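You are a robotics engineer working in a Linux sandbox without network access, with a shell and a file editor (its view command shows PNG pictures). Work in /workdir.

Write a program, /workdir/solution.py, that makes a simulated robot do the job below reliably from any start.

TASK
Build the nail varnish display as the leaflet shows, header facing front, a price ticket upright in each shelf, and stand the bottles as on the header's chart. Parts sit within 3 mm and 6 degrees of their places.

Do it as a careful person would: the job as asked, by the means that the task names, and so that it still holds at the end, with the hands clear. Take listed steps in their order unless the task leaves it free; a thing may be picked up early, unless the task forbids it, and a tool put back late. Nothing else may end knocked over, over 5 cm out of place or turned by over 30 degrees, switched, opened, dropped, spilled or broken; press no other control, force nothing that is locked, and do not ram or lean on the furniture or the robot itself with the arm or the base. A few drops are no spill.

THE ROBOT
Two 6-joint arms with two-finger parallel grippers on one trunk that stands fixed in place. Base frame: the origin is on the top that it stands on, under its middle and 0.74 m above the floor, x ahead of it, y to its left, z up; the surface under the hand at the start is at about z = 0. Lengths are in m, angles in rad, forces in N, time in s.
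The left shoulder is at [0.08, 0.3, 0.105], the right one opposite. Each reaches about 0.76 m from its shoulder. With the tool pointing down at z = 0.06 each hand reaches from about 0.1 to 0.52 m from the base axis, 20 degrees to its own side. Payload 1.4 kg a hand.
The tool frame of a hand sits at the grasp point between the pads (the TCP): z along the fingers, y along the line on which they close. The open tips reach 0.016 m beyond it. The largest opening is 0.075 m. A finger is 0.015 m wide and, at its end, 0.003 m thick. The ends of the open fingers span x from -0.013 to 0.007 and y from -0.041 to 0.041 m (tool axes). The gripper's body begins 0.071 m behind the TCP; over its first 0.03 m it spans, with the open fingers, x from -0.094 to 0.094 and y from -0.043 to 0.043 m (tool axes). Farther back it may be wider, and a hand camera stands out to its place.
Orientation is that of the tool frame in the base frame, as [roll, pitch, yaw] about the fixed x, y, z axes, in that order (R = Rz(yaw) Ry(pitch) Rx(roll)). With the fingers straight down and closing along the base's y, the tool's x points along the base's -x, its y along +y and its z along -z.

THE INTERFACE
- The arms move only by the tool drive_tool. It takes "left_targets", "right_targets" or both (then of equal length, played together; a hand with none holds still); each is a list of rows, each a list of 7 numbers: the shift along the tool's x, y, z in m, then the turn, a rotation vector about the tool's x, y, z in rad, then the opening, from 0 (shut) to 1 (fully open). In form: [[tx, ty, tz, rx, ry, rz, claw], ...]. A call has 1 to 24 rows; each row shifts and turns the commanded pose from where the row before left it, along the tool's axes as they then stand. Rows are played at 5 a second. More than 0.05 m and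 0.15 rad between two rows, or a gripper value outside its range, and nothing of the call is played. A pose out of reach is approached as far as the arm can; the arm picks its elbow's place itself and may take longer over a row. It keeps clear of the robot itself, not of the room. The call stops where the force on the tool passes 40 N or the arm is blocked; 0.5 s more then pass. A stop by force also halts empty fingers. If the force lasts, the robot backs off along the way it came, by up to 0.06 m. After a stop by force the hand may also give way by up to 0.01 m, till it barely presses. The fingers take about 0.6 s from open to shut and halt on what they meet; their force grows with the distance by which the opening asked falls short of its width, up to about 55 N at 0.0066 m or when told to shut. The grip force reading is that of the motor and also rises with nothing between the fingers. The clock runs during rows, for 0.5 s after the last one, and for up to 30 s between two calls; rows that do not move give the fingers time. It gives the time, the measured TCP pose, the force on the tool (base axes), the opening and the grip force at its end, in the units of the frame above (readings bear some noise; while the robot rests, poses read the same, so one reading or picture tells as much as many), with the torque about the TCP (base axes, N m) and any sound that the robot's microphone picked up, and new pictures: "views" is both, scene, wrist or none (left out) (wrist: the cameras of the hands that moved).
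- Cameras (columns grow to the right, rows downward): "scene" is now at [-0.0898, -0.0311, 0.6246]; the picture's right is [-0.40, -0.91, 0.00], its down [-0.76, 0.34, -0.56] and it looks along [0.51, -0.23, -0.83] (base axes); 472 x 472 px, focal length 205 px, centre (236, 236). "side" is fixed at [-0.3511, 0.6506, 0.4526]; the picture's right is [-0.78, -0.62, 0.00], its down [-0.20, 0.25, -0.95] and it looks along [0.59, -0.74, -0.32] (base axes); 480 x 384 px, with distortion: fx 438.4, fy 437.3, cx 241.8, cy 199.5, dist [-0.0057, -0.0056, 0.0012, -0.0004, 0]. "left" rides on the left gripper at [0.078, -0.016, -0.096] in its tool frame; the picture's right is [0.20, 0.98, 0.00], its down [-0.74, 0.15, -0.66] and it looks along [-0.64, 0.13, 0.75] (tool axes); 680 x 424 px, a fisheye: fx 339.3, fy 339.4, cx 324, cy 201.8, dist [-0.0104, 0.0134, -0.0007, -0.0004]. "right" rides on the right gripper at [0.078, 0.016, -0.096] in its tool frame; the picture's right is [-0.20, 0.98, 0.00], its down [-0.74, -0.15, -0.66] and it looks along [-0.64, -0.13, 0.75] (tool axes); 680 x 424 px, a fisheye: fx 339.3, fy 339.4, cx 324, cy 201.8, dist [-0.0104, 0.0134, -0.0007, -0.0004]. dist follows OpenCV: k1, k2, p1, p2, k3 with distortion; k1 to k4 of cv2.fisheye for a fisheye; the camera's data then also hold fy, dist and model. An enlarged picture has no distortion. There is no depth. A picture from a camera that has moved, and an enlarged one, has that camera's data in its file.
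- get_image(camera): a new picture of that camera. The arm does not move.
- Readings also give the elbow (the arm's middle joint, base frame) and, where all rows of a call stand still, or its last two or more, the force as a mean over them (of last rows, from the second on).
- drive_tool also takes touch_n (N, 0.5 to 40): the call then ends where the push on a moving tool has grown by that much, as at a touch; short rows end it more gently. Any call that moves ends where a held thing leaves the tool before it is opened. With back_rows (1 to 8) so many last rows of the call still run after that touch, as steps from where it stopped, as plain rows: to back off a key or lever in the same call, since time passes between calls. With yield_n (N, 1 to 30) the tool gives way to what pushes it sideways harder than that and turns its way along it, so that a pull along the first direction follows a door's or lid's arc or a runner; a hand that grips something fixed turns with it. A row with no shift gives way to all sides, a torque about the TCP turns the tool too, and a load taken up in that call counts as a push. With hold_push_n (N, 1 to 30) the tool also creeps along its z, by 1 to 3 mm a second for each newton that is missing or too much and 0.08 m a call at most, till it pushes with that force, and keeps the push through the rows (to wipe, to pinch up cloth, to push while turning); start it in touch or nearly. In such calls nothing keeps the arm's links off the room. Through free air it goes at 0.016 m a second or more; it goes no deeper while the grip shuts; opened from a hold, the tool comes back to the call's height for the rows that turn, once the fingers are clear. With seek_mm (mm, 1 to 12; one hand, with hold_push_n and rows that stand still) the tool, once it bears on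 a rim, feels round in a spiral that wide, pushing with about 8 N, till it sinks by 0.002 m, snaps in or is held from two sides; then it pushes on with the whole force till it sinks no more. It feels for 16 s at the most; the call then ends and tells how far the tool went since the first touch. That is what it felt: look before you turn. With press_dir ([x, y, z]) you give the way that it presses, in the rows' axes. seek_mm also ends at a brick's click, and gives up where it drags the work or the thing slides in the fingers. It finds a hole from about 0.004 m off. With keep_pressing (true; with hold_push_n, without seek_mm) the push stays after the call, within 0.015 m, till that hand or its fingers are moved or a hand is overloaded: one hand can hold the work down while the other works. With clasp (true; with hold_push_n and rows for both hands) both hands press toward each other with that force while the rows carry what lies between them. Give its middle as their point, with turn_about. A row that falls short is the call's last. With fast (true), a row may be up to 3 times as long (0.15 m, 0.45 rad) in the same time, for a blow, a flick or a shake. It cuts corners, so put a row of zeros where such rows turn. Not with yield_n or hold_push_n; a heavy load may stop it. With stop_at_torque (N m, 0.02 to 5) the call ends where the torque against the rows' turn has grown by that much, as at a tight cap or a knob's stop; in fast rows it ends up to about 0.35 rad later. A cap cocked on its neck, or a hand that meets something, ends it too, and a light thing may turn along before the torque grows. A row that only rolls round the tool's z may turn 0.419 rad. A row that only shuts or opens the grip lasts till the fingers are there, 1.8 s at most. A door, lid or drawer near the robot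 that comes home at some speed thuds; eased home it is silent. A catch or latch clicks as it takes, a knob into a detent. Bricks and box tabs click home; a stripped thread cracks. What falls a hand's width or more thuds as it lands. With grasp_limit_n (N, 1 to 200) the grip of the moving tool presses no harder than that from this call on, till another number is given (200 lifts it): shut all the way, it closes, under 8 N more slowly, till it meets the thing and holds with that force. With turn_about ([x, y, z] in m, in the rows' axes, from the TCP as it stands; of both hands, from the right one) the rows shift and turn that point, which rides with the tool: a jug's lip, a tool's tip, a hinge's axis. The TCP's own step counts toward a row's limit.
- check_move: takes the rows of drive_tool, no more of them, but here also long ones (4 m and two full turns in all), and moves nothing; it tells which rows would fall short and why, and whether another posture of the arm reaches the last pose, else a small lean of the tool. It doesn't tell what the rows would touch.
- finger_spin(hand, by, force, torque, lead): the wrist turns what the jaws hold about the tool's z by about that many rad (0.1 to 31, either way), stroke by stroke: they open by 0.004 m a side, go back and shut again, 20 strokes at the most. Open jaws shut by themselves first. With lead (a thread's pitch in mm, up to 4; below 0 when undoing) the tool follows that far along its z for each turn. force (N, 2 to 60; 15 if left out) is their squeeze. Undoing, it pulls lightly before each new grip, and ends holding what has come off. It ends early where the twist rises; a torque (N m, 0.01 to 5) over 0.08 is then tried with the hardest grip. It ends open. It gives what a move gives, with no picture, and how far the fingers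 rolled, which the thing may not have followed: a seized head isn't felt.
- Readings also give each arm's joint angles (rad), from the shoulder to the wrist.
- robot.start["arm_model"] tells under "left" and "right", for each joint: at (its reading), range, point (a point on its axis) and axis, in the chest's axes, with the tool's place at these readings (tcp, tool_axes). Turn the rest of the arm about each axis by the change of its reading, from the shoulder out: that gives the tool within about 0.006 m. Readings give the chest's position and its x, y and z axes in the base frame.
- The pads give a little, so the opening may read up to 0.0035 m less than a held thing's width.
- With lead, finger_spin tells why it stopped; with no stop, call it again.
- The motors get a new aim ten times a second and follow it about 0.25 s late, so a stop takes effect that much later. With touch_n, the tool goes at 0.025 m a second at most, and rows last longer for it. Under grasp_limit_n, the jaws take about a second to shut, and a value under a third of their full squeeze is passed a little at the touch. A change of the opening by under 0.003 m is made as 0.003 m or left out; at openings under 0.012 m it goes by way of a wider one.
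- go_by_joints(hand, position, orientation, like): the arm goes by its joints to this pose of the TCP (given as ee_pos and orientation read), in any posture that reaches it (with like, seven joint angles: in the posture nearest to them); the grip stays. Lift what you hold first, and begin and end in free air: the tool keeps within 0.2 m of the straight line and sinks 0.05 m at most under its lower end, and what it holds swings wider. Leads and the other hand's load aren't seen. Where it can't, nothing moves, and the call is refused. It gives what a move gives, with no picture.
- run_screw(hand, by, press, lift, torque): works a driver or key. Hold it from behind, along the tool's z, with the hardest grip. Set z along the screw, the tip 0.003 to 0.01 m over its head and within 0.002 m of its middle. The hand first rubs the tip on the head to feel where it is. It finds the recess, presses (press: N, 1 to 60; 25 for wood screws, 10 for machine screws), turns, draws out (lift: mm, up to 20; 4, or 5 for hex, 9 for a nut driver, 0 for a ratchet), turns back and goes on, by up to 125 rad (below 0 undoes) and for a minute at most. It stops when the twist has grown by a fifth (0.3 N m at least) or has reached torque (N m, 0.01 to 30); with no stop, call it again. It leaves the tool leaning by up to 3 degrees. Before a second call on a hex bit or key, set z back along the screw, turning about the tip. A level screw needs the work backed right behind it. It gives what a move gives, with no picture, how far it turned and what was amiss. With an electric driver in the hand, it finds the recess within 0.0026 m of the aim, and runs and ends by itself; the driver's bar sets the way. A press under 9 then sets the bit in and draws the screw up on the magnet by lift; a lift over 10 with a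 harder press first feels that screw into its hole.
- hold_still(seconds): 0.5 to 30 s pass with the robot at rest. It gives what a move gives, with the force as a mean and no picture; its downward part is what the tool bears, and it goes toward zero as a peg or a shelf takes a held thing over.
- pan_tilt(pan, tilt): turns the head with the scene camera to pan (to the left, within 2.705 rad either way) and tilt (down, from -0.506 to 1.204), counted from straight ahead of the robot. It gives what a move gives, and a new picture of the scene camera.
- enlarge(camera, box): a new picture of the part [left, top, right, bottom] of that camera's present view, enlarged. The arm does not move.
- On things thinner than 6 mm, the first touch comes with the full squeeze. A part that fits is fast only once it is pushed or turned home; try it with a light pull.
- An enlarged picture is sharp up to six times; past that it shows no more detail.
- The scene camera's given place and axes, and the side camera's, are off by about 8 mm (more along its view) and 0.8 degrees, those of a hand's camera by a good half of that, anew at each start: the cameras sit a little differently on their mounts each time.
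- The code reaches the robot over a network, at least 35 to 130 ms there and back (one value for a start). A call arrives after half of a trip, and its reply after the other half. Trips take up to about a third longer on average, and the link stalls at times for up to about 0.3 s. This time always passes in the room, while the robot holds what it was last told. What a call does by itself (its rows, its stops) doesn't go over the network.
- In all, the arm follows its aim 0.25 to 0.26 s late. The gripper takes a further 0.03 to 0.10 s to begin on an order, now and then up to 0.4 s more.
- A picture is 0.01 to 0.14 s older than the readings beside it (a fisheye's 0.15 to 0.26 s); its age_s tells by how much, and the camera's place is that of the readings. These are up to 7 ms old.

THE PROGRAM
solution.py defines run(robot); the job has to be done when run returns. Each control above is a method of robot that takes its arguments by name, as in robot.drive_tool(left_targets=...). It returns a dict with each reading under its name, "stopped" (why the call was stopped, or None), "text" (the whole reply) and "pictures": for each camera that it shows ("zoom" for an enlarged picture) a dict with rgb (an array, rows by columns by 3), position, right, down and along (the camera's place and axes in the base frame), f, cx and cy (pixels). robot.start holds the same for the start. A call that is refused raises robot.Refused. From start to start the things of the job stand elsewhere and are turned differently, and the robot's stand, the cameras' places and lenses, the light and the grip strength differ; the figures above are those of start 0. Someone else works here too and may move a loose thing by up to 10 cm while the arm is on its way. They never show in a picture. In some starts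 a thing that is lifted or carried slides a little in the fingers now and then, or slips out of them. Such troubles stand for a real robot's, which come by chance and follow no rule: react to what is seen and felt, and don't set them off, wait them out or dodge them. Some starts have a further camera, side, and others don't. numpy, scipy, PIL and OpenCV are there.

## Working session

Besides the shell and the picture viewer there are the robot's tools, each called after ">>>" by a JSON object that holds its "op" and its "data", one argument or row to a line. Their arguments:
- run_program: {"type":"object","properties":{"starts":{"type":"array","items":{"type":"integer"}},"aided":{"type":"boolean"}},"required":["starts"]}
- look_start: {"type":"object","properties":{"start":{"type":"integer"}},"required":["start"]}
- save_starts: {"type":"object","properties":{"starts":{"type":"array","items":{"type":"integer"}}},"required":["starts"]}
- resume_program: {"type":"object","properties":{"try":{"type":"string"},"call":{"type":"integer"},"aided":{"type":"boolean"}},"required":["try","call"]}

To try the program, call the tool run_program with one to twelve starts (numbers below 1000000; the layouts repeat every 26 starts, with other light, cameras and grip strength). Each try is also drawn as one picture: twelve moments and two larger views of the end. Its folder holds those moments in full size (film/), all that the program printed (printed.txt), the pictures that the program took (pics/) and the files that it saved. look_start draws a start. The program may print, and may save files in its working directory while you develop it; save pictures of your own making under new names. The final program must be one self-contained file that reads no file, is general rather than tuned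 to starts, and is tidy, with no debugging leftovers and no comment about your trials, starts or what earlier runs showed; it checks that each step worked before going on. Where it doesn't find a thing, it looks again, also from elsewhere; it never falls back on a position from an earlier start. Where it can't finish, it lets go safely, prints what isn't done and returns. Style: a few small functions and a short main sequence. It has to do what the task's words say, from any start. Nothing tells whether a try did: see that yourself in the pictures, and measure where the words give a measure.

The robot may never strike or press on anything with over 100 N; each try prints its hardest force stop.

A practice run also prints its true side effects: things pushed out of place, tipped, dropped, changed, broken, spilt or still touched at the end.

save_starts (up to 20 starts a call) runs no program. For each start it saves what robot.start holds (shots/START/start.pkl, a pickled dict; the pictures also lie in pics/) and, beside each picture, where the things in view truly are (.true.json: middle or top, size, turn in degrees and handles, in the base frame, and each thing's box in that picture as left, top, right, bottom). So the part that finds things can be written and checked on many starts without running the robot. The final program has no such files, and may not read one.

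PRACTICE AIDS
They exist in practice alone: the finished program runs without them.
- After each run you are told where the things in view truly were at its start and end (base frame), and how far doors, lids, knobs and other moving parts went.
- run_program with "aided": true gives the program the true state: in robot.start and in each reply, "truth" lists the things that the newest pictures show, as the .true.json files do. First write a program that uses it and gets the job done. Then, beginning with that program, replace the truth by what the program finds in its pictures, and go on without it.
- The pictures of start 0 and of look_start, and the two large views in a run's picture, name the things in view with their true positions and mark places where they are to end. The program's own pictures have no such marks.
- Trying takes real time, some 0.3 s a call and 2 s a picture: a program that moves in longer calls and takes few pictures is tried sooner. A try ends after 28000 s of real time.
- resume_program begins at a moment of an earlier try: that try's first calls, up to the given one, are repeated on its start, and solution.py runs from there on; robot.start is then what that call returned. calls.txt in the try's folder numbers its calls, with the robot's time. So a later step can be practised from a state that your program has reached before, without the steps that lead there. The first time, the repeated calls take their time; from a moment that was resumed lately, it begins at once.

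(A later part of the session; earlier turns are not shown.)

```bash
cd /workdir && cat src/5_world.py
```

```text
# ---------------------------------------------------------------- what the robot knows

TABLE = (0, .75, -.95, .65)  # the stretch of x and y that is surveyed
ROBOT_FOOT = boxes_of([(0, 60, -430, 430, 0, 30), (0, 100, 175, 425, 0, 5), (0, 100, -425, -175, 0, 5)])
GOOD_FIT, LOST_FIT = .45, .3
BASE_SPREAD = spread((4, 4, 3), (.3, .3, .5))  # how far from its place the scene camera may see the base
# Ever wider searches for a load in the fingers: how far aside, the spread of shift and turn, the fit that is enough.
LOAD_SEARCHES = ([(0, 3, 3, .75), (0, 6, 10, .75), (0, 5, 22, .52)]
                 + [(aside, 7, 4, .65) for aside in (-20, 20, -40, 40, -60, 60)])


class Thing:
    """A part, with the holder that it came in and, once it is built in, the number of its seat."""

    def __init__(self, kind, pose, eye):
        self.kind, self.pose, self.seat, self.colours, self.weights = kind, pose, None, [], []
        self.racked, self.surveyed, self.first_seen_from, self.vagueness = True, None, eye, np.inf
        self.sure, self.inspections = False, 0

    @property
    def boxes(self):
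        return placed(SHAPES[self.kind].boxes, self.pose)

    @property
    def holder(self):
        return placed(SHAPES[self.kind].holder, self.levelled) if self.racked else NO_BOXES

    @property
    def levelled(self):
        return frame([*self.pose[:2, 3], rest_height(self.kind)], Z * yaw_of(self.pose))

    def sighted(self, view, pose):
        """Takes a pose that is news, or seen from nearer and steeper. A find is sure once seen from a second side."""
        sight = view.eye - pose[:3, 3]
        self.sure |= unit(sight) @ unit(self.first_seen_from - pose[:3, 3]) < np.cos(15 * DEG)
        vagueness = max(.3, sight @ sight / max(sight[2], MM))
        news = distance(pose, self.pose) > 16 * MM * vagueness or pose[:3, 0] @ self.pose[:3, 0] < 0
        if vagueness < 1.2 * self.vagueness or news or self.seat is not None:
            self.pose, self.vagueness = pose, vagueness

    def note_colours(self, view, pose, boxes):
        """Notes the colour on a bottle's cap, or those of the header's chart, apart from brightness and glare."""
        if self.kind in SWATCHES:
            points = apply(pose, SWATCHES[self.kind])
            slant = unit(np.cross(points[6] - points[0], points[2] - points[0])) @ unit(view.eye - points[4])
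            if slant > .3 and view.sees(points, boxes).all():
                rgb = view.colours(view.pixels(points))
                rgb = rgb[[rgb.min(1).argmin()]] if self.kind == 'bottle' else rgb  # the rest of the cap is white
                chroma = rgb - rgb.mean(1)[:, None]
                self.colours.append(chroma / np.hypot(np.linalg.norm(chroma, axis=1), rgb.max(1) / 3 + 10)[:, None])
                self.weights.append((slant ** 2 * view.focal / distance(pose, view.pose)) ** 2)


def boxes_of_all(things):
    return np.vstack([NO_BOXES] + [thing.boxes for thing in things])


def camera_pose(picture):
    axes = np.c_[picture['right'], picture['down'], picture['along']]
    return frame(picture['position'], Rotation.from_matrix(axes).as_rotvec())


def lens_matrix(picture):
    return np.array([[picture['f'], 0, picture['cx'] - .5], [0, picture['f'], picture['cy'] - .5], [0, 0, 1]])


def table_mosaic(robot, balls):
    """Enlarged pieces of the scene camera's picture, joined into a view straight down with 1 mm to a pixel."""
    whole = robot.get_image(camera='scene')['pictures']['scene']
    eye, side = np.array(whole['position']), whole['rgb'].shape[1] // 4
    pose, lens = frame(eye, np.pi * unit(X - Y)), dict(f=eye[2] / MM, cx=(TABLE[3] - eye[1]) / MM, cy=800 - eye[0] / MM)
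    wide = View(whole['rgb'], camera_pose(whole), lens_matrix(whole), balls)
    table = grid(np.arange(.05, TABLE[1], .02), np.arange(*TABLE[2:], .02), [0])
    corners = np.unique(wide.pixels(table[wide.shows(table)]) // side, axis=0).astype(int) * side
    pieces = [robot.enlarge(camera='scene', box=[x, y, x + side, y + side])['pictures']['zoom']
              for x, y in corners.tolist()]
    mosaic = None
    for piece in [whole] + pieces:
        warp = lens_matrix(piece) @ camera_pose(piece)[:3, :3].T @ pose[:3, :3] @ inv(lens_matrix(lens))
        image = np.dstack([piece['rgb'], np.ones(piece['rgb'].shape[:2])]).astype(np.float32)
        image = cv2.warpPerspective(image, warp, (1600, 900), flags=cv2.INTER_LINEAR | cv2.WARP_INVERSE_MAP)
        image, covered = image[..., :3], image[..., 3] > .999
        if mosaic is None:
            mosaic = image
        elif covered.any():
            mosaic[covered] = image[covered] * mosaic[covered].mean() / image[covered].mean()
    return View(mosaic, pose, lens_matrix(lens), balls)


class Room:
    """Everything that is no part of the job, as tall as it could be from how it covers the bare table in the mosaic."""
    CELL, CORNER = 10 * MM, np.array([-.3, TABLE[2], 0])
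    CELLS = CORNER + CELL * grid(range(115), range(160), range(60)).reshape(115, 160, 60, 3)

    def __init__(self, view):
        self.view, self.fields = view, {}
        self.floor = grid(np.arange(*TABLE[:2], 5 * MM), np.arange(*TABLE[2:], 5 * MM), [0]).reshape(150, -1, 3)
        hue, saturation, value = cv2.split(cv2.cvtColor(view.colours(view.pixels(self.floor)), cv2.COLOR_RGB2HSV))
        tints = np.dstack([np.cos(hue * DEG), np.sin(hue * DEG)]) * saturation[..., None]
        middle = (self.floor[..., 0] < .5) & (abs(self.floor[..., 1]) < .4)
        usual = np.median(tints[middle], 0)
        dark = value < .35 * np.median(value[middle])
        unlike = np.linalg.norm(tints - usual, axis=-1) / np.linalg.norm(usual) + dark
        self.armed = behind_balls(view.eye, self.floor, view.balls, 25 * MM)
        self.on_table = np.maximum.accumulate(((unlike < .18) & ~self.armed).sum(0) > 6)  # a wall is at its right end
        self.bare = ndimage.median_filter(unlike < .35, 3) & self.on_table

    def places(self, reach, boxes):
        """Points of the table, 3 mm apart, that are within reach of where it is bare or hidden by the boxes."""
        near = ndimage.distance_transform_edt(~self.free_floor(boxes)) * 5 * MM <= reach
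        points = grid(np.arange(.02, TABLE[1], 3 * MM), np.arange(*TABLE[2:], 3 * MM), [0])
        return points[self.on_floor(near, points)]

    def hiding_places(self, boxes):
        """Points of the table where the mosaic shows something else, and where nothing known stands."""
        points = self.places(.03, boxes)[::23]
        return points[~self.on_floor(self.bare, points) & (box_distance(points, boxes) > 15 * MM)]

    def free_floor(self, boxes):
        hidden = self.armed | behind_boxes(self.view.eye, self.floor, boxes, 14 * MM)
        nearest = ndimage.distance_transform_edt(hidden, (5, 1), return_distances=False, return_indices=True)
        return self.bare[tuple(nearest)] & self.on_table

    def on_floor(self, mask, points):
        cells = np.round((points[..., :2] - self.floor[0, 0, :2]) / (5 * MM)).astype(int) + 1
        return np.pad(mask, 1)[np.clip(cells[..., 0], 1, len(mask) + 1), np.clip(cells[..., 1], 0, mask.shape[1] + 1)]

    def rebuild(self, boxes, arms):
        """For each arm, a field of distances to the room, the mast and the other arm where that is parked."""
        cells, eye, ahead = self.CELLS, self.view.eye, np.clip(self.CELLS, [.04, -1, 0], [1, 1, .5])
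        covered = ~self.on_floor(self.free_floor(boxes), eye + (ahead - eye) * eye[2] / (eye[2] - ahead[..., 2:]))
        filled = np.logical_and.accumulate(covered, 2)
        filled[..., 15:] = ndimage.grey_opening(filled[..., 15:], (4, 4, 1))  # what is thin is not taken to be tall
        for level in range(60):  # the leaflets at the back lean away
            filled[80:, :, level] &= np.roll(filled[..., level], round(level * np.tan(20 * DEG)), 0)[80:]
        filled |= box_distance(cells, MAST) == 0
        for arm, other in (arms, arms[::-1]):
            taken = filled.copy()
            for centre, radius in zip(*other.balls(PARKED, WIDEST)):
                cell = np.round((centre - self.CORNER) / self.CELL).astype(int)
                i, j, k = (slice(max(0, n - 6), n + 7) for n in cell)
                taken[i, j, k] |= np.linalg.norm(cells[i, j, k] - centre, axis=-1) < radius + self.CELL
            self.fields[arm.name] = (ndimage.distance_transform_edt(~taken) - .5).astype(np.float32) * self.CELL

    def block(self, boxes):
        for field in self.fields.values():
            field[..., :20] = np.minimum(field[..., :20], box_distance(self.CELLS[:, :, :20], boxes))

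    def clearance(self, arm, points):
        cells = np.moveaxis((points - self.CORNER) / self.CELL, -1, 0)
        return ndimage.map_coordinates(self.fields[arm.name], cells, order=1, mode='nearest')


class World:
    """The things, the room and the arms, with a Kalman filter over the arms' errors and the display's place."""

    def __init__(self, robot):
        self.robot, self.things, self.holders, self.room, self.site = robot, [], ROBOT_FOOT[1:], None, None
        self.errors, self.covariance, self.scene_error, self.setbacks = np.zeros(54), np.zeros((54, 54)), np.eye(4), 0
        self.arms = [Arm(robot, name, self.errors[24 * k:24 * k + 24]) for k, name in enumerate(('left', 'right'))]
        own = block_diag(spread((7,) * 3, (.5,) * 3), spread((4,) * 3, (1,) * 3), np.eye(6) * (2.2 * DEG) ** 2)
        self.covariance[:42, :42] = block_diag(own, np.zeros((6, 6)), own)
        stands = np.r_[0:6, 24:30]
        shared = np.vstack([np.block([[np.eye(3), -np.cross(arm.shoulder[:3, 3], np.eye(3)).T],
                                      [np.zeros((3, 3)), np.eye(3)]]) for arm in self.arms])
        self.covariance[np.ix_(stands, stands)] += shared @ spread((10, 10, 3), (1.4, 1.4, 1)) @ shared.T

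    def of(self, kind):
        return [thing for thing in self.things if thing.kind == kind]

    def loose(self, kind):
        return [thing for thing in self.of(kind) if thing.seat is None]

    def seated(self, kind, number):
        return next((thing for thing in self.of(kind) if thing.seat == number), None)

    def seat(self, kind, number):
        return self.base.pose @ SEATS[kind][number]

    def empty_seats(self):
        return [step for step in STEPS if not self.seated(*step)]

    def holding(self, thing):
        return any(arm.load is thing for arm in self.arms)

    def movable(self, *without):
        """The things that can be put aside."""
        return [thing for thing in self.loose('bottle') + self.loose('shelf') if thing not in without]

    def missing(self):
        return [kind for kind, count in COUNTS.items() if len(self.of(kind)) < count]

    def doubtful(self):
        """The things that need another look: unconfirmed finds, and those whose colours are wanted."""
        coloured = self.loose('bottle') + [header for header in self.of('header') if header.seat is not None]
        return [thing for thing in self.things if not thing.sure or thing in coloured and not thing.colours]

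    @property
    def ready_arms(self):
        return [arm for arm in self.arms if arm.calibrated]

    @property
    def base(self):
        return self.of('base')[0]

    def boxes(self, *without):
        return np.vstack([self.holders, *(thing.holder for thing in self.things),
                          boxes_of_all(thing for thing in self.things if thing not in without)])

    def robot_balls(self):
        return np.vstack([np.column_stack(arm.balls(arm.joints, arm.gap)) for arm in self.arms])

    def survey(self):
        """Finds the things and the room with the scene camera, while the arms are parked."""
        view = table_mosaic(self.robot, self.robot_balls())
        view.pose = self.scene_error @ view.pose
        self.room = Room(view)
        if self.of('base'):
            self.find_display(view)
        self.observe(view, [thing for thing in self.things if thing.kind != 'base' and not self.holding(thing)])
        self.discover(view)
        self.note_places()
        self.map_room()

    def note_places(self):
        """Notes where the mosaic shows each thing, if it does."""
        for thing in self.things:
            fit = track(self.room.view, thing.kind, thing.pose, 2 * resting_spread(thing.kind), self.boxes(thing))
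            thing.surveyed = fit.pose if fit.quality > GOOD_FIT else None

    def find_display(self, view):
        """Follows the base, with all that is built on it, if it has been shifted."""
        boxes = self.boxes(self.base, *(thing for thing in self.things if thing.seat is not None))
        near, *far = (track(view, 'base', self.base.pose, spread((size, size, 2), (.3, .3, size / 3)), boxes)
                      for size in (4, 20, 50, 50))
        far = max(far, key=lambda fit: fit.quality)
        if far.quality > max(near.quality + .1, LOST_FIT):
            self.shift_display(far.pose)

    def shift_display(self, pose):
        self.move_base(frame([*pose[:2, 3], 0], Z * yaw_of(pose)))
        self.forget(48, spread((8, 8, 0), (0, 0, 3)))

    def align_scene(self):
        """Corrects the scene camera's pose so that it agrees with the hands' cameras on where the things are."""
        def misses(error):
            view.pose = given @ twist(error)
            return np.r_[(view.pixels(ends[:, 0]) - pixels).ravel() / 2, error / np.repeat([15 * MM, DEG], 3)]

        view = self.room.view
        for _ in range(3):
            ends = np.reshape([apply(np.array([thing.pose, thing.surveyed]), SHAPES[thing.kind].balls[[0, -1], :3])
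                               for thing in self.things if thing.surveyed is not None], (-1, 2, 2, 3))
            given, pixels = view.pose, view.pixels(ends[:, 1])
            view.pose = given @ twist(least_squares(misses, np.zeros(6), loss='soft_l1').x)
            self.scene_error = view.pose @ inv(given) @ self.scene_error
            self.note_places()
        self.room = Room(view)

    def map_room(self):
        self.room.rebuild(np.vstack([self.boxes(), ROBOT_FOOT[:1]]), self.arms)

    def look(self, arm, things=None):
        """Looks with a hand's camera at these things, or at all, and learns from it; gives the view and the fits."""
        picture = self.robot.enlarge(camera=arm.name, box=[112, 0, 536, 424])['pictures']['zoom']
        given = camera_pose(picture)
        self.forget(24 * self.arms.index(arm) + 18, np.eye(6) * (.12 * DEG) ** 2)
        view = View(picture['rgb'], arm.true_camera(given), lens_matrix(picture), self.robot_balls())
        fits = {}
        if self.of('base'):
            fits[self.base] = self.calibrate(arm, given, view)
            view.pose, view.balls = arm.true_camera(given), self.robot_balls()
        if arm.load:
            fits[arm.load] = self.follow_load(arm, view)
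        if arm.calibrated:
            wanted = self.things if things is None else things
            fits.update(self.observe(view, [thing for thing in wanted if thing not in fits]))
            if things is None:
                self.discover(view)
        return view, fits

    def scene_view(self, picture):
        return View(picture['rgb'], self.scene_error @ camera_pose(picture), lens_matrix(picture), self.robot_balls())

    def enlarged(self, things):
        """An enlarged view of these things from the scene camera."""
        view = self.scene_view(self.robot.get_image(camera='scene')['pictures']['scene'])
        pixels = view.pixels(np.vstack([apply(thing.pose, SHAPES[thing.kind].balls[:, :3]) for thing in things]))
        half = min(np.ptp(pixels, axis=0).max() / 2 + 8, 100)
        middle = np.clip((pixels.max(0) + pixels.min(0)) / 2, half, view.size - half)
        box = np.r_[middle - half, middle + half].astype(int).tolist()
        return self.scene_view(self.robot.enlarge(camera='scene', box=box)['pictures']['zoom'])

    def base_has_gone(self):
        """Whether the scene camera misses the base where it found it."""
        place = self.base.pose if self.base.surveyed is None else self.base.surveyed
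        fit = track(self.enlarged([self.base]), 'base', place, BASE_SPREAD, self.boxes(self.base))
        return fit.quality < LOST_FIT and fit.seen > .3

    def close_up(self, things):
        """An enlarged view that is set right by the display's base, if that shows, and the base's fit."""
        view = self.enlarged(things)
        fit = track(view, 'base', self.base.pose, BASE_SPREAD, self.boxes(self.base))
        if fit.quality > GOOD_FIT and fit.seen > .15:
            view.pose = self.base.pose @ inv(fit.pose) @ view.pose
        return view, {self.base: fit}

    def glance(self, arm, things):
        """Looks with the scene camera at the load and at these parts of the display; gives the view and the fits."""
        view, fits = self.close_up([arm.load] + [self.base] * int(distance(arm.load.pose, self.base.pose) < .2))
        if breadth(view.eye, arm.load.kind, arm.load.pose) > .3:
            fits.update(self.observe(view, things))
            # without the display in view, only the load's lengthwise shift and tilt can be trusted
            anchored = any(fit.quality > GOOD_FIT and fit.seen > .15 for fit in fits.values())
            fits[arm.load] = self.follow_load(arm, view, 1 if anchored else [1, 0, 0, 0, 1, 0])
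        return view, fits

    def follow_load(self, arm, view, trusted=1):
        """Finds how the load lies in the fingers: it may have slid, or have been pushed along just before they shut."""
        kind, boxes, fit = arm.load.kind, self.boxes(arm.load), None
        # the header's plain end does not tell how far off it is
        edge_on = kind == 'header' and breadth(view.eye, kind, arm.load.pose) < .3
        pads = frame(inv(arm.hold)[:3, 3]) if edge_on else inv(arm.hold)
        for aside, shift, turn, enough in LOAD_SEARCHES:
            guess = frame(unit(np.cross(arm.tool[:3, 1], Z)) * aside * MM) @ arm.tool @ arm.hold
            if not aside or box_distance(apply(inv(guess) @ arm.tool, [Z * 8 * MM]), SHAPES[kind].boxes)[0] < 5 * MM:
                slip = spread((.3 if edge_on else shift, 1, shift), (1, turn, 1))
                wider = track(view, kind, guess, restated(slip, pads), boxes)
                fit = wider if not fit or wider.quality > fit.quality + (.2 if aside else .09) else fit
            if fit.quality > enough:
                break
        if fit.quality > GOOD_FIT:
            arm.hold = arm.hold @ twist(offset(arm.tool @ arm.hold, fit.pose) * trusted)
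            arm.load.pose = arm.tool @ arm.hold
        return fit

    def forget(self, first, covariance):
        """Starts six of the filter's numbers afresh."""
        part = slice(first, first + 6)
        self.errors[part] = self.covariance[part] = self.covariance[:, part] = 0
        self.covariance[part, part] = covariance

    def calibrate(self, arm, given, view):
        """Corrects the arm's errors and the base's place from where the base appears in the view."""
        def miss(errors):
            self.errors[:] = errors
            return offset(self.base.pose @ twist(errors[48:]), arm.true_camera(given) @ seen)

        seen, errors = inv(view.pose) @ self.base.pose, self.errors.copy()
        slopes = np.array([miss(errors + step) for step in 1e-5 * np.eye(len(errors))]).T / 1e-5
        self.errors[:] = errors
        self.covariance[48:, 48:] += spread((.2, .2, 0), (0, 0, .1))
        expected = slopes @ self.covariance @ slopes.T
        fit = track(view, 'base', self.base.pose, expected + spread((3, 3, 1), (.3, .3, 1)), self.boxes(self.base))
        if fit.quality < GOOD_FIT or fit.seen < .1:
            return fit
        seen, self.base.sure = inv(view.pose) @ fit.pose, True
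        if miss(errors) @ np.linalg.solve(expected + fit.covariance, miss(errors)) > 30:
            self.covariance[48:, 48:] += spread((5, 5, 0), (0, 0, 2))
        gain = self.covariance @ slopes.T @ inv(slopes @ self.covariance @ slopes.T + fit.covariance)
        for _ in range(3):
            now = self.errors.copy()
            self.errors[:] = errors - gain @ (miss(now) - slopes @ (now - errors))
        self.covariance -= gain @ slopes @ self.covariance
        self.covariance = (self.covariance + self.covariance.T) / 2
        self.move_base(self.base.pose @ twist(self.errors[48:]))
        self.errors[48:] = 0
        return fit

    def move_base(self, pose):
        change = pose @ inv(self.base.pose)
        for thing in self.things:
            if thing.kind == 'base' or thing.seat is not None:
                thing.pose = change @ thing.pose

    def locate(self, view, thing):
        """Fits a thing near where it should be; one that is not yet handled may also stand the other way round."""
        boxes, covariance = self.boxes(thing), resting_spread(thing.kind) * (1 if thing.sure else 4)
        if thing.seat is not None:
            fit = track(view, thing.kind, self.seat(thing.kind, thing.seat), spread((2, 2, 2), (1.2, 1.2, 1)), boxes)
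            doubtful = not thing.sure or fit.plain and fit.quality < .7
            wide = track(view, thing.kind, thing.pose, spread((4, 4, 7), (4, 7, 2)), boxes) if doubtful else fit
            return wide if wide.quality > fit.quality + .2 else fit
        guess = thing.pose if abs(thing.pose[2, 3] - rest_height(thing.kind)) > 12 * MM else thing.levelled
        leans = np.array([-8, 0, 8] if thing.kind == 'ticket' else [0]) * DEG  # a ticket stands loosely in its rack
        fit = max((track(view, thing.kind, guess @ frame(turn=X * lean), covariance, boxes) for lean in leans),
                  key=lambda fit: fit.quality)
        if thing.racked and fit.plain and thing.kind in ('side', 'shelf', 'header'):
            turned = track(view, thing.kind, guess @ frame(turn=Z * np.pi), 4 * resting_spread(thing.kind), boxes)
            return turned if turned.plain and turned.merit > 1.15 * fit.merit else fit
        return fit

    def observe(self, view, things):
        """Fits those of the things that should be in view; a loose one that is plainly not there is forgotten."""
        fits = {}
        for thing in things:
            fit = fits[thing] = self.locate(view, thing)
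            if fit.quality > GOOD_FIT and (fit.seen > .15 if thing.sure or thing.seat is not None else fit.plain):
                thing.sighted(view, fit.pose)
                thing.note_colours(view, fit.pose, self.boxes(thing))
            elif fit.quality < LOST_FIT and fit.plain and thing.seat is None and not self.holding(thing):
                self.remove(thing)
        return fits

    def discover(self, view):
        """Searches the view for the things that are not yet known: in the seat that is due, and on the table."""
        for kind, number in self.empty_seats()[:1] if self.site is not None else []:
            thing = Thing(kind, self.seat(kind, number), view.eye)
            thing.seat = number
            if kind in self.missing() and (fit := self.locate(view, thing)).quality > GOOD_FIT and fit.plain:
                self.things.append(thing)
        for kind in sorted(self.missing(), key=('base', 'header', 'side', 'ticket', 'bottle', 'shelf').index):
            reach = {'base': .1, 'side': .08, 'header': .06, 'bottle': .02}.get(kind, .04) * (1 + self.setbacks / 2)
            places = self.room.places(reach, self.boxes())
            for fit in detect(view, kind, self.boxes(), places[view.shows(places)]):
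                thing, balls = Thing(kind, fit.pose, view.eye), SHAPES[kind].balls
                gaps = box_distance(apply(fit.pose, balls[:, :3]) + Z * 4 * MM, boxes_of_all(self.things))
                apart = gaps > np.minimum(balls[:, 3], 3 * MM)
                if fit.quality > GOOD_FIT and fit.plain and apart.all() and kind in self.missing():
                    self.things.append(thing)
                    thing.pose = self.locate(view, thing).pose
                    thing.sighted(view, thing.levelled)
                    thing.note_colours(view, fit.pose, self.boxes(thing))

    def remove(self, thing):
        """Forgets a thing; the arms keep off its place until the room is mapped anew."""
        self.things = [other for other in self.things if other is not thing]
        self.room.block(np.vstack([thing.boxes, thing.holder]))

    def bottle_seats(self):
        """Matches the loose bottles' colours to the chart's dots for the seats that are still empty."""
        bottles, seats = self.loose('bottle'), [n for n in range(COUNTS['bottle']) if not self.seated('bottle', n)]
        chart, *colours = (np.average(thing.colours, 0, thing.weights) for thing in self.of('header') + bottles)
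        rows, columns = linear_sum_assignment(((chart[seats, None] - np.vstack(colours)) ** 2).sum(-1))
        return {seats[row]: bottles[column] for row, column in zip(rows, columns)}
```

```bash
cd /workdir && cat src/4_arm.py; cat runs/051*504*/printed.txt; ls runs | grep 051
```

```text
# ---------------------------------------------------------------- the arms

UPPER_ARM, FOREARM, WRIST, ELBOW_KINK = .264, .2522, .074, .2403
WRIST_TO_TCP = np.array([.044, 0, .1663])
JOINT_RANGE = np.array([(-2.5, 2.5), (-1.536, 2.059), (ELBOW_KINK + .1, 3.054),
                        (-1.536, 1.536), (-1.536, 1.536), (-2.059, 2.059)])
PARKED = np.array([0, -27, 70, 15, 0, 0]) * DEG
FRICTION = np.array([.25, -.7, .9, -.65, .7, .55]) * DEG  # dead band of each joint, signed to shake against each other
SWING = np.outer([1.4, 1.4, 1.4, 1, .6, .2, -.1, -.4, -.4, -.4], np.eye(6)[0]) * DEG  # takes up the first joint's play
STIFFNESS = np.array([8, 8, 8, 2, 1, 1])  # of the joints, relative to each other
WIDEST, LENS, MOST_ROWS = 75 * MM, np.array([.078, 0, -.096]), 24


def link_poses(joints):
    """Upper arm, forearm, wrist and tool, from a point on the turning axis at shoulder height."""
    q = np.moveaxis(np.asarray(joints), -1, 0)[..., None]
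    upper = frame(turn=Z * q[0]) @ frame(X * .02, Y * q[1])
    fore = upper @ frame(Z * UPPER_ARM, Y * (q[2] - ELBOW_KINK))
    wrist = fore @ frame(Z * FOREARM, Y * (q[3] + ELBOW_KINK))
    return upper, fore, wrist, wrist @ frame(Z * WRIST, -X * q[4]) @ frame(turn=Z * q[5]) @ frame(WRIST_TO_TCP)


def joints_for(tool):
    """The inverse of link_poses; a pose out of reach gives a straight elbow."""
    axes = tool[..., :3, :3]
    x, y, z = np.moveaxis(tool[..., :3, 3] - axes @ WRIST_TO_TCP, -1, 0)
    swing = np.arctan2(y, x)
    cos, sin = np.cos(swing)[..., None], np.sin(swing)[..., None]
    ahead, left, up = np.moveaxis(axes, -2, 0)
    out, side = cos * ahead + sin * left, cos * left - sin * ahead
    pitch = np.arctan2(out[..., 2], up[..., 2]) % (2 * np.pi)
    across = np.cos(pitch)[..., None] * out - np.sin(pitch)[..., None] * up
    r, h = np.hypot(x, y) - .02 - WRIST * np.sin(pitch), z - WRIST * np.cos(pitch)
    bend = np.arccos(np.clip((r * r + h * h - UPPER_ARM ** 2 - FOREARM ** 2) / (2 * UPPER_ARM * FOREARM), -1, 1))
    shoulder = np.arctan2(r, h) - np.arctan2(FOREARM * np.sin(bend), UPPER_ARM + FOREARM * np.cos(bend))
    return np.stack([swing, shoulder, bend + ELBOW_KINK, pitch - shoulder - bend - ELBOW_KINK,
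                     np.arcsin(np.clip(side[..., 2], -1, 1)), np.arctan2(-across[..., 1], across[..., 0])], -1)


def row_of_balls(a, b, radius):
    count = int(np.linalg.norm(np.subtract(b, a)) / max(1.4 * radius, 4)) + 2
    return np.c_[np.linspace(a, b, count), np.full(count, radius)] * MM


def hand_balls(side):
    """The gripper's body, its motor and the camera on its stalk."""
    body = [row_of_balls((x, -29, -76), (x, 29, -76), 15) for x in (-82, -60, -44, -26, -7)]
    motor = [row_of_balls((-44, 0, -110), (-44, 0, -175), 31), row_of_balls((-85, -8, -102), (-85, 8, -102), 16)]
    camera = [row_of_balls((-15, 0, -125), (70, side * 15, -114), 8), np.array([89, side * 18, -110, 19]) * MM]
    return np.vstack(body + motor + camera)


FINGER_ROWS = ((14.5, -4, 1.5), (9, -9, 2), (2, -16, 2.5), (-6, -23, 3.2), (-15, -31, 4.8), (-26, -40, 7),
               (-38, -52, 10), (-52, -75, 13), (-61, -9, 17))
FINGER_BALLS = np.vstack([row_of_balls((7 - r, way * r, z), (back, way * r, z), r)
                          for z, back, r in FINGER_ROWS for way in (-1, 1)])
ARM_BALLS = (row_of_balls((0, 0, -60), (0, 0, 0), 50), row_of_balls((0, 0, 50), (0, 0, 264), 40),
             row_of_balls((-45, 0, 30), (0, 0, 252), 42), row_of_balls((-55, 0, 74), (55, 0, 74), 33))
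STAND_BALLS, INNER_BALLS = len(ARM_BALLS[0]) + 1, sum(map(len, ARM_BALLS))
MAST = boxes_of([(-45, 45, -45, 45, 0, 30), (-200, 25, -35, 35, 0, 700)])
# The robot keeps these balls on its hand away from its mast, its stands' plates and its upper arm.
GUARD_BALLS = np.array([(-22, 0, -18, 51), (-40, 0, -78, 70), (90, 0, -110, 22)]) * MM
GUARDED = np.vstack([MAST, boxes_of([(-103, 103, y - 115, y + 115, 0, 56) for y in (-300, 300)])])
GUARDED_ARM = np.vstack([row_of_balls((-20, 0, -10), (-20, 0, 0), 75), row_of_balls((0, 0, 50), (0, 0, 264), 44)])


def pose_of(reply, hand):
    return frame(reply[hand + '_ee_pos'], Rotation.from_euler('xyz', reply[hand + '_orientation']).as_rotvec())


class Arm:
    """One arm. Its joints and tool pose are the true ones, as far as the calibration knows them.

    The errors are six numbers each for its stand, its camera's mount, its joints, and the joints' passing play.
    The bias is the shift and turn that make up for how the tool trails its aim.
    """

    def __init__(self, robot, name, errors):
        self.robot, self.name, self.errors, self.hand = robot, name, errors, hand_balls(1 if name == 'right' else -1)
        points = np.array(robot.start['arm_model'][name]['point'])
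        self.shoulder = frame(np.r_[points[0, :2], points[1, 2]] + robot.start['chest position'])
        self.opening, self.load, self.hold, self.bias, self.calibrated = WIDEST, None, None, np.zeros(6), False
        self.read(robot.start)
        self.aim, self.adrift, self.pinch = self.reading, False, None

    def read(self, reply):
        self.reading = pose_of(reply, self.name)
        self.gap, self.force = reply[self.name + '_finger_gap'], np.array(reply[self.name + '_force'])
        if self.load:
            self.load.pose = self.tool @ self.hold

    @property
    def stand(self):
        return self.shoulder @ twist(self.errors[:6])

    @property
    def misreading(self):
        return self.errors[12:18] + self.errors[18:]

    @property
    def joints(self):
        return joints_for(inv(self.shoulder) @ self.reading) + self.misreading

    @property
    def aimed(self):
        return joints_for(nudged(inv(self.shoulder) @ self.aim, -self.bias)) + self.misreading

    @property
    def tool(self):
        return self.tool_at(self.joints)

    def tool_at(self, joints):
        return self.stand @ link_poses(joints)[3]

    def solve(self, tools):
        return joints_for(inv(self.stand) @ tools)

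    def solve_leaning(self, tools, pivots, most):
        """Joints for the tool poses; where the wrist needs it, the hand tips outward about the pivots, up to most."""
        axes = unit(np.cross(pivots - self.stand[:3, 3], Z))
        joints = np.array([self.solve(frame(pivots, axes * lean) @ frame(-pivots) @ tools)
                           for lean in np.linspace(0, most, 5)])
        return np.take_along_axis(joints, np.minimum(self.leeway(joints), 4 * DEG).argmax(0)[None, ..., None], 0)[0]

    def leeway(self, joints):
        """How far, in rad, the joints are from their stops, a straight elbow, and a wrist over the shoulder."""
        read = joints - self.misreading
        slopes = np.sin(np.cumsum(read[..., 1:4], -1) - [0, ELBOW_KINK, 0])
        straight = np.maximum(np.minimum(joints, read)[..., 2] - ELBOW_KINK, 0) ** 2 / 2 - DEG
        room = np.minimum(read - JOINT_RANGE[:, 0], JOINT_RANGE[:, 1] - read).min(-1)
        return np.minimum(np.minimum(room, straight), 4 * slopes @ [UPPER_ARM, FOREARM, WRIST])

    def guard_room(self, joints):
        """How far the hand is from where the robot would stop it for coming too near to itself."""
        upper, *_, tool = link_poses(joints - self.misreading)
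        centres = apply(self.shoulder @ nudged(tool, self.bias), GUARD_BALLS[:, :3])
        other = np.diag([1, -1, 1, 1]) @ self.shoulder @ link_poses(PARKED)[0]
        ways = [apply(inv(link), centres)[..., None, :] - GUARDED_ARM[:, :3] for link in (self.shoulder @ upper, other)]
        to_arms = [(np.linalg.norm(way, axis=-1) - GUARDED_ARM[:, 3]).min(-1) for way in ways]
        return (np.min([*to_arms, box_distance(centres, GUARDED)], 0) - GUARD_BALLS[:, 3]).min(-1)

    def balls(self, joints, gap, laden=False):
        """Centres and radii of balls that cover the stand, the arm, the hand, the load if asked, and the fingers."""
        links = [self.stand @ pose for pose in link_poses(joints)]
        tool = links[-1]
        stand = np.broadcast_to(self.stand, tool.shape)
        parts = [*zip([stand] + links, ARM_BALLS + (self.hand,)), (tool, FINGER_BALLS)]
        if laden and self.load:
            parts.insert(-1, (tool @ self.hold, SHAPES[self.load.kind].balls))
        centres = [apply(pose, balls[:, :3]) for pose, balls in parts]
        centres[-1] += np.sign(FINGER_BALLS[:, 1:2]) * (np.asarray(gap)[..., None] / 2 * tool[..., :3, 1])[..., None, :]
        return np.concatenate(centres, -2), np.concatenate([balls[:, 3] for _, balls in parts])

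    def true_camera(self, given):
        """The true pose of a hand camera's picture, from the pose that came with it."""
        lens = frame(apply(inv(self.reading), given[:3, 3]))
        return self.tool @ lens @ twist(self.errors[6:12]) @ inv(lens) @ inv(self.reading) @ given

    def rows_to(self, aims):
        """The rows toward these poses, with long steps divided, and the pose after each of them."""
        steps = [self.aim]
        for aim in aims:
            step = offset(steps[-1], aim)
            for left in range(int(max(np.linalg.norm(step[:3]) / .048, np.linalg.norm(step[3:]) / .145)) + 1, 0, -1):
                steps.append(steps[-1] @ twist(offset(steps[-1], aim) / left))
        opening = float(np.clip(self.opening / WIDEST, 0, 1))
        return [[*map(float, offset(a, b)), opening] for a, b in zip(steps, steps[1:])], steps[1:]

    def play(self, path, **options):
        """Sends a row for each set of joints, the shortest call first. A few rows that fall short are left out."""
        asked = joints_for(nudged(link_poses(np.array(path) - self.misreading)[3], self.bias))
        aims, left_out = list(self.shoulder @ link_poses(np.clip(asked, *JOINT_RANGE.T))[3]), 0
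        while aims:
            rows, aims = self.rows_to(aims)
            count = (len(rows) - 1) % MOST_ROWS + 1
            targets = {self.name + '_targets': rows[:count]}
            short = re.search(r'fall short: rows? (\d+)', self.robot.check_move(**targets)['text'])
            if short:
                left_out += 1
                if left_out > 12 or int(short[1]) == len(aims):
                    raise Trouble(f'the {self.name} arm cannot go there')
                del aims[int(short[1]) - 1]
                continue
            reply = self.robot.drive_tool(**targets, **options)
            self.read(reply)
            self.aim, aims = self.reading if reply['stopped'] else aims[count - 1], aims[count:]
            if reply['stopped']:
                raise Trouble(f'{self.name} arm: {reply["stopped"]}')
            self.adrift |= 'out of reach' in reply['text']
            if self.adrift and self.guard_room(self.joints) > 3 * MM:
                self.take_aim(reply)

    def take_aim(self, reply):
        """After a row has fallen short, the commanded pose is unknown; this sets it to where the tool is."""
        with suppress(self.robot.Refused):
            self.read(self.robot.go_by_joints(hand=self.name, position=list(reply[self.name + '_ee_pos']),
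                                              orientation=list(reply[self.name + '_orientation'])))
            self.aim, self.adrift = pose_of(reply, self.name), False

    def glide(self, path, shake=1.):
        """Follows a path. A shake takes the friction out of the joints; it fades at the end and rests between calls."""
        sizes = np.broadcast_to(shake, len(path))
        sizes = np.r_[sizes[0] / 2, sizes[1:], sizes[-1] * np.array([.85, .7, .55, .4] if sizes[-1] else []), 0, 0]
        sizes[::-MOST_ROWS] = 0
        path = np.array([*path] + [path[-1]] * (len(sizes) - len(path)))
        shaken = path + (2.7 * sizes * (-1) ** np.arange(len(path)))[:, None] * FRICTION
        self.play(np.where(self.guard_room(shaken)[:, None] > 0, shaken, path))

    def line(self, step, *poses, swing=0):
        """Joints along straight ways from the tool through these poses; the arm may swing in sideways to the first."""
        legs = []
        for start, end in zip((self.tool, *poses), poses):
            move = offset(start, end)
            count = int(np.hypot(np.linalg.norm(move[:3]), .2 * np.linalg.norm(move[3:])) / step) + 1
            legs.append(self.solve(start @ twist(np.linspace(0, 1, count + 1)[1:, None] * move)))
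        return np.vstack(legs[:1] + [legs[0][-1] + swing * SWING] * abs(swing) + legs[1:])

    def give(self):
        """How the joints yield to a push on the load from below, for each metre that the load is raised by it."""
        heights = (self.tool_at(self.joints + 1e-4 * np.eye(7, 6)) @ self.hold)[:, 2, 3]
        slopes = (heights[:6] - heights[6]) / 1e-4
        return slopes / STIFFNESS / (slopes ** 2 / STIFFNESS).sum()

    def settle(self, goal, tolerance, swing=0):
        """Glides to a tool pose nearby, in free air, and learns the bias that brings the tool exactly there."""
        for gain in (.8, .5, .35):
            self.glide(self.line(4.5 * MM, *[goal] * 4, swing=swing))
            miss, limits = offset(self.tool, goal), np.repeat([12 * MM, 2 * DEG], 3)
            size = np.linalg.norm(miss[:3]) + .05 * np.linalg.norm(miss[3:])
            miss = (miss.reshape(2, 3) @ self.tool[:3, :3].T).ravel()
            self.bias = np.clip(self.bias + gain * min(1, size / (2 * MM)) * miss, -limits, limits)
            if size < tolerance:
                break

    def holds(self, width):
        return self.gap > max(width / 4, width - 5 * MM)

    def grip(self, opening, force=200):
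        self.opening = opening
        self.play([self.aimed] * (3 if force > 55 else 7), grasp_limit_n=force)

Stopped: the header is not where it was
Not done: header 1, ticket 1, ticket 2, ticket 3, bottle 1, bottle 2, bottle 3, bottle 4, bottle 5, bottle 6, bottle 7, bottle 8, bottle 9
051_start500
051_start501
051_start502
051_start503
051_start504
051_start505
051_start506
051_start507
```

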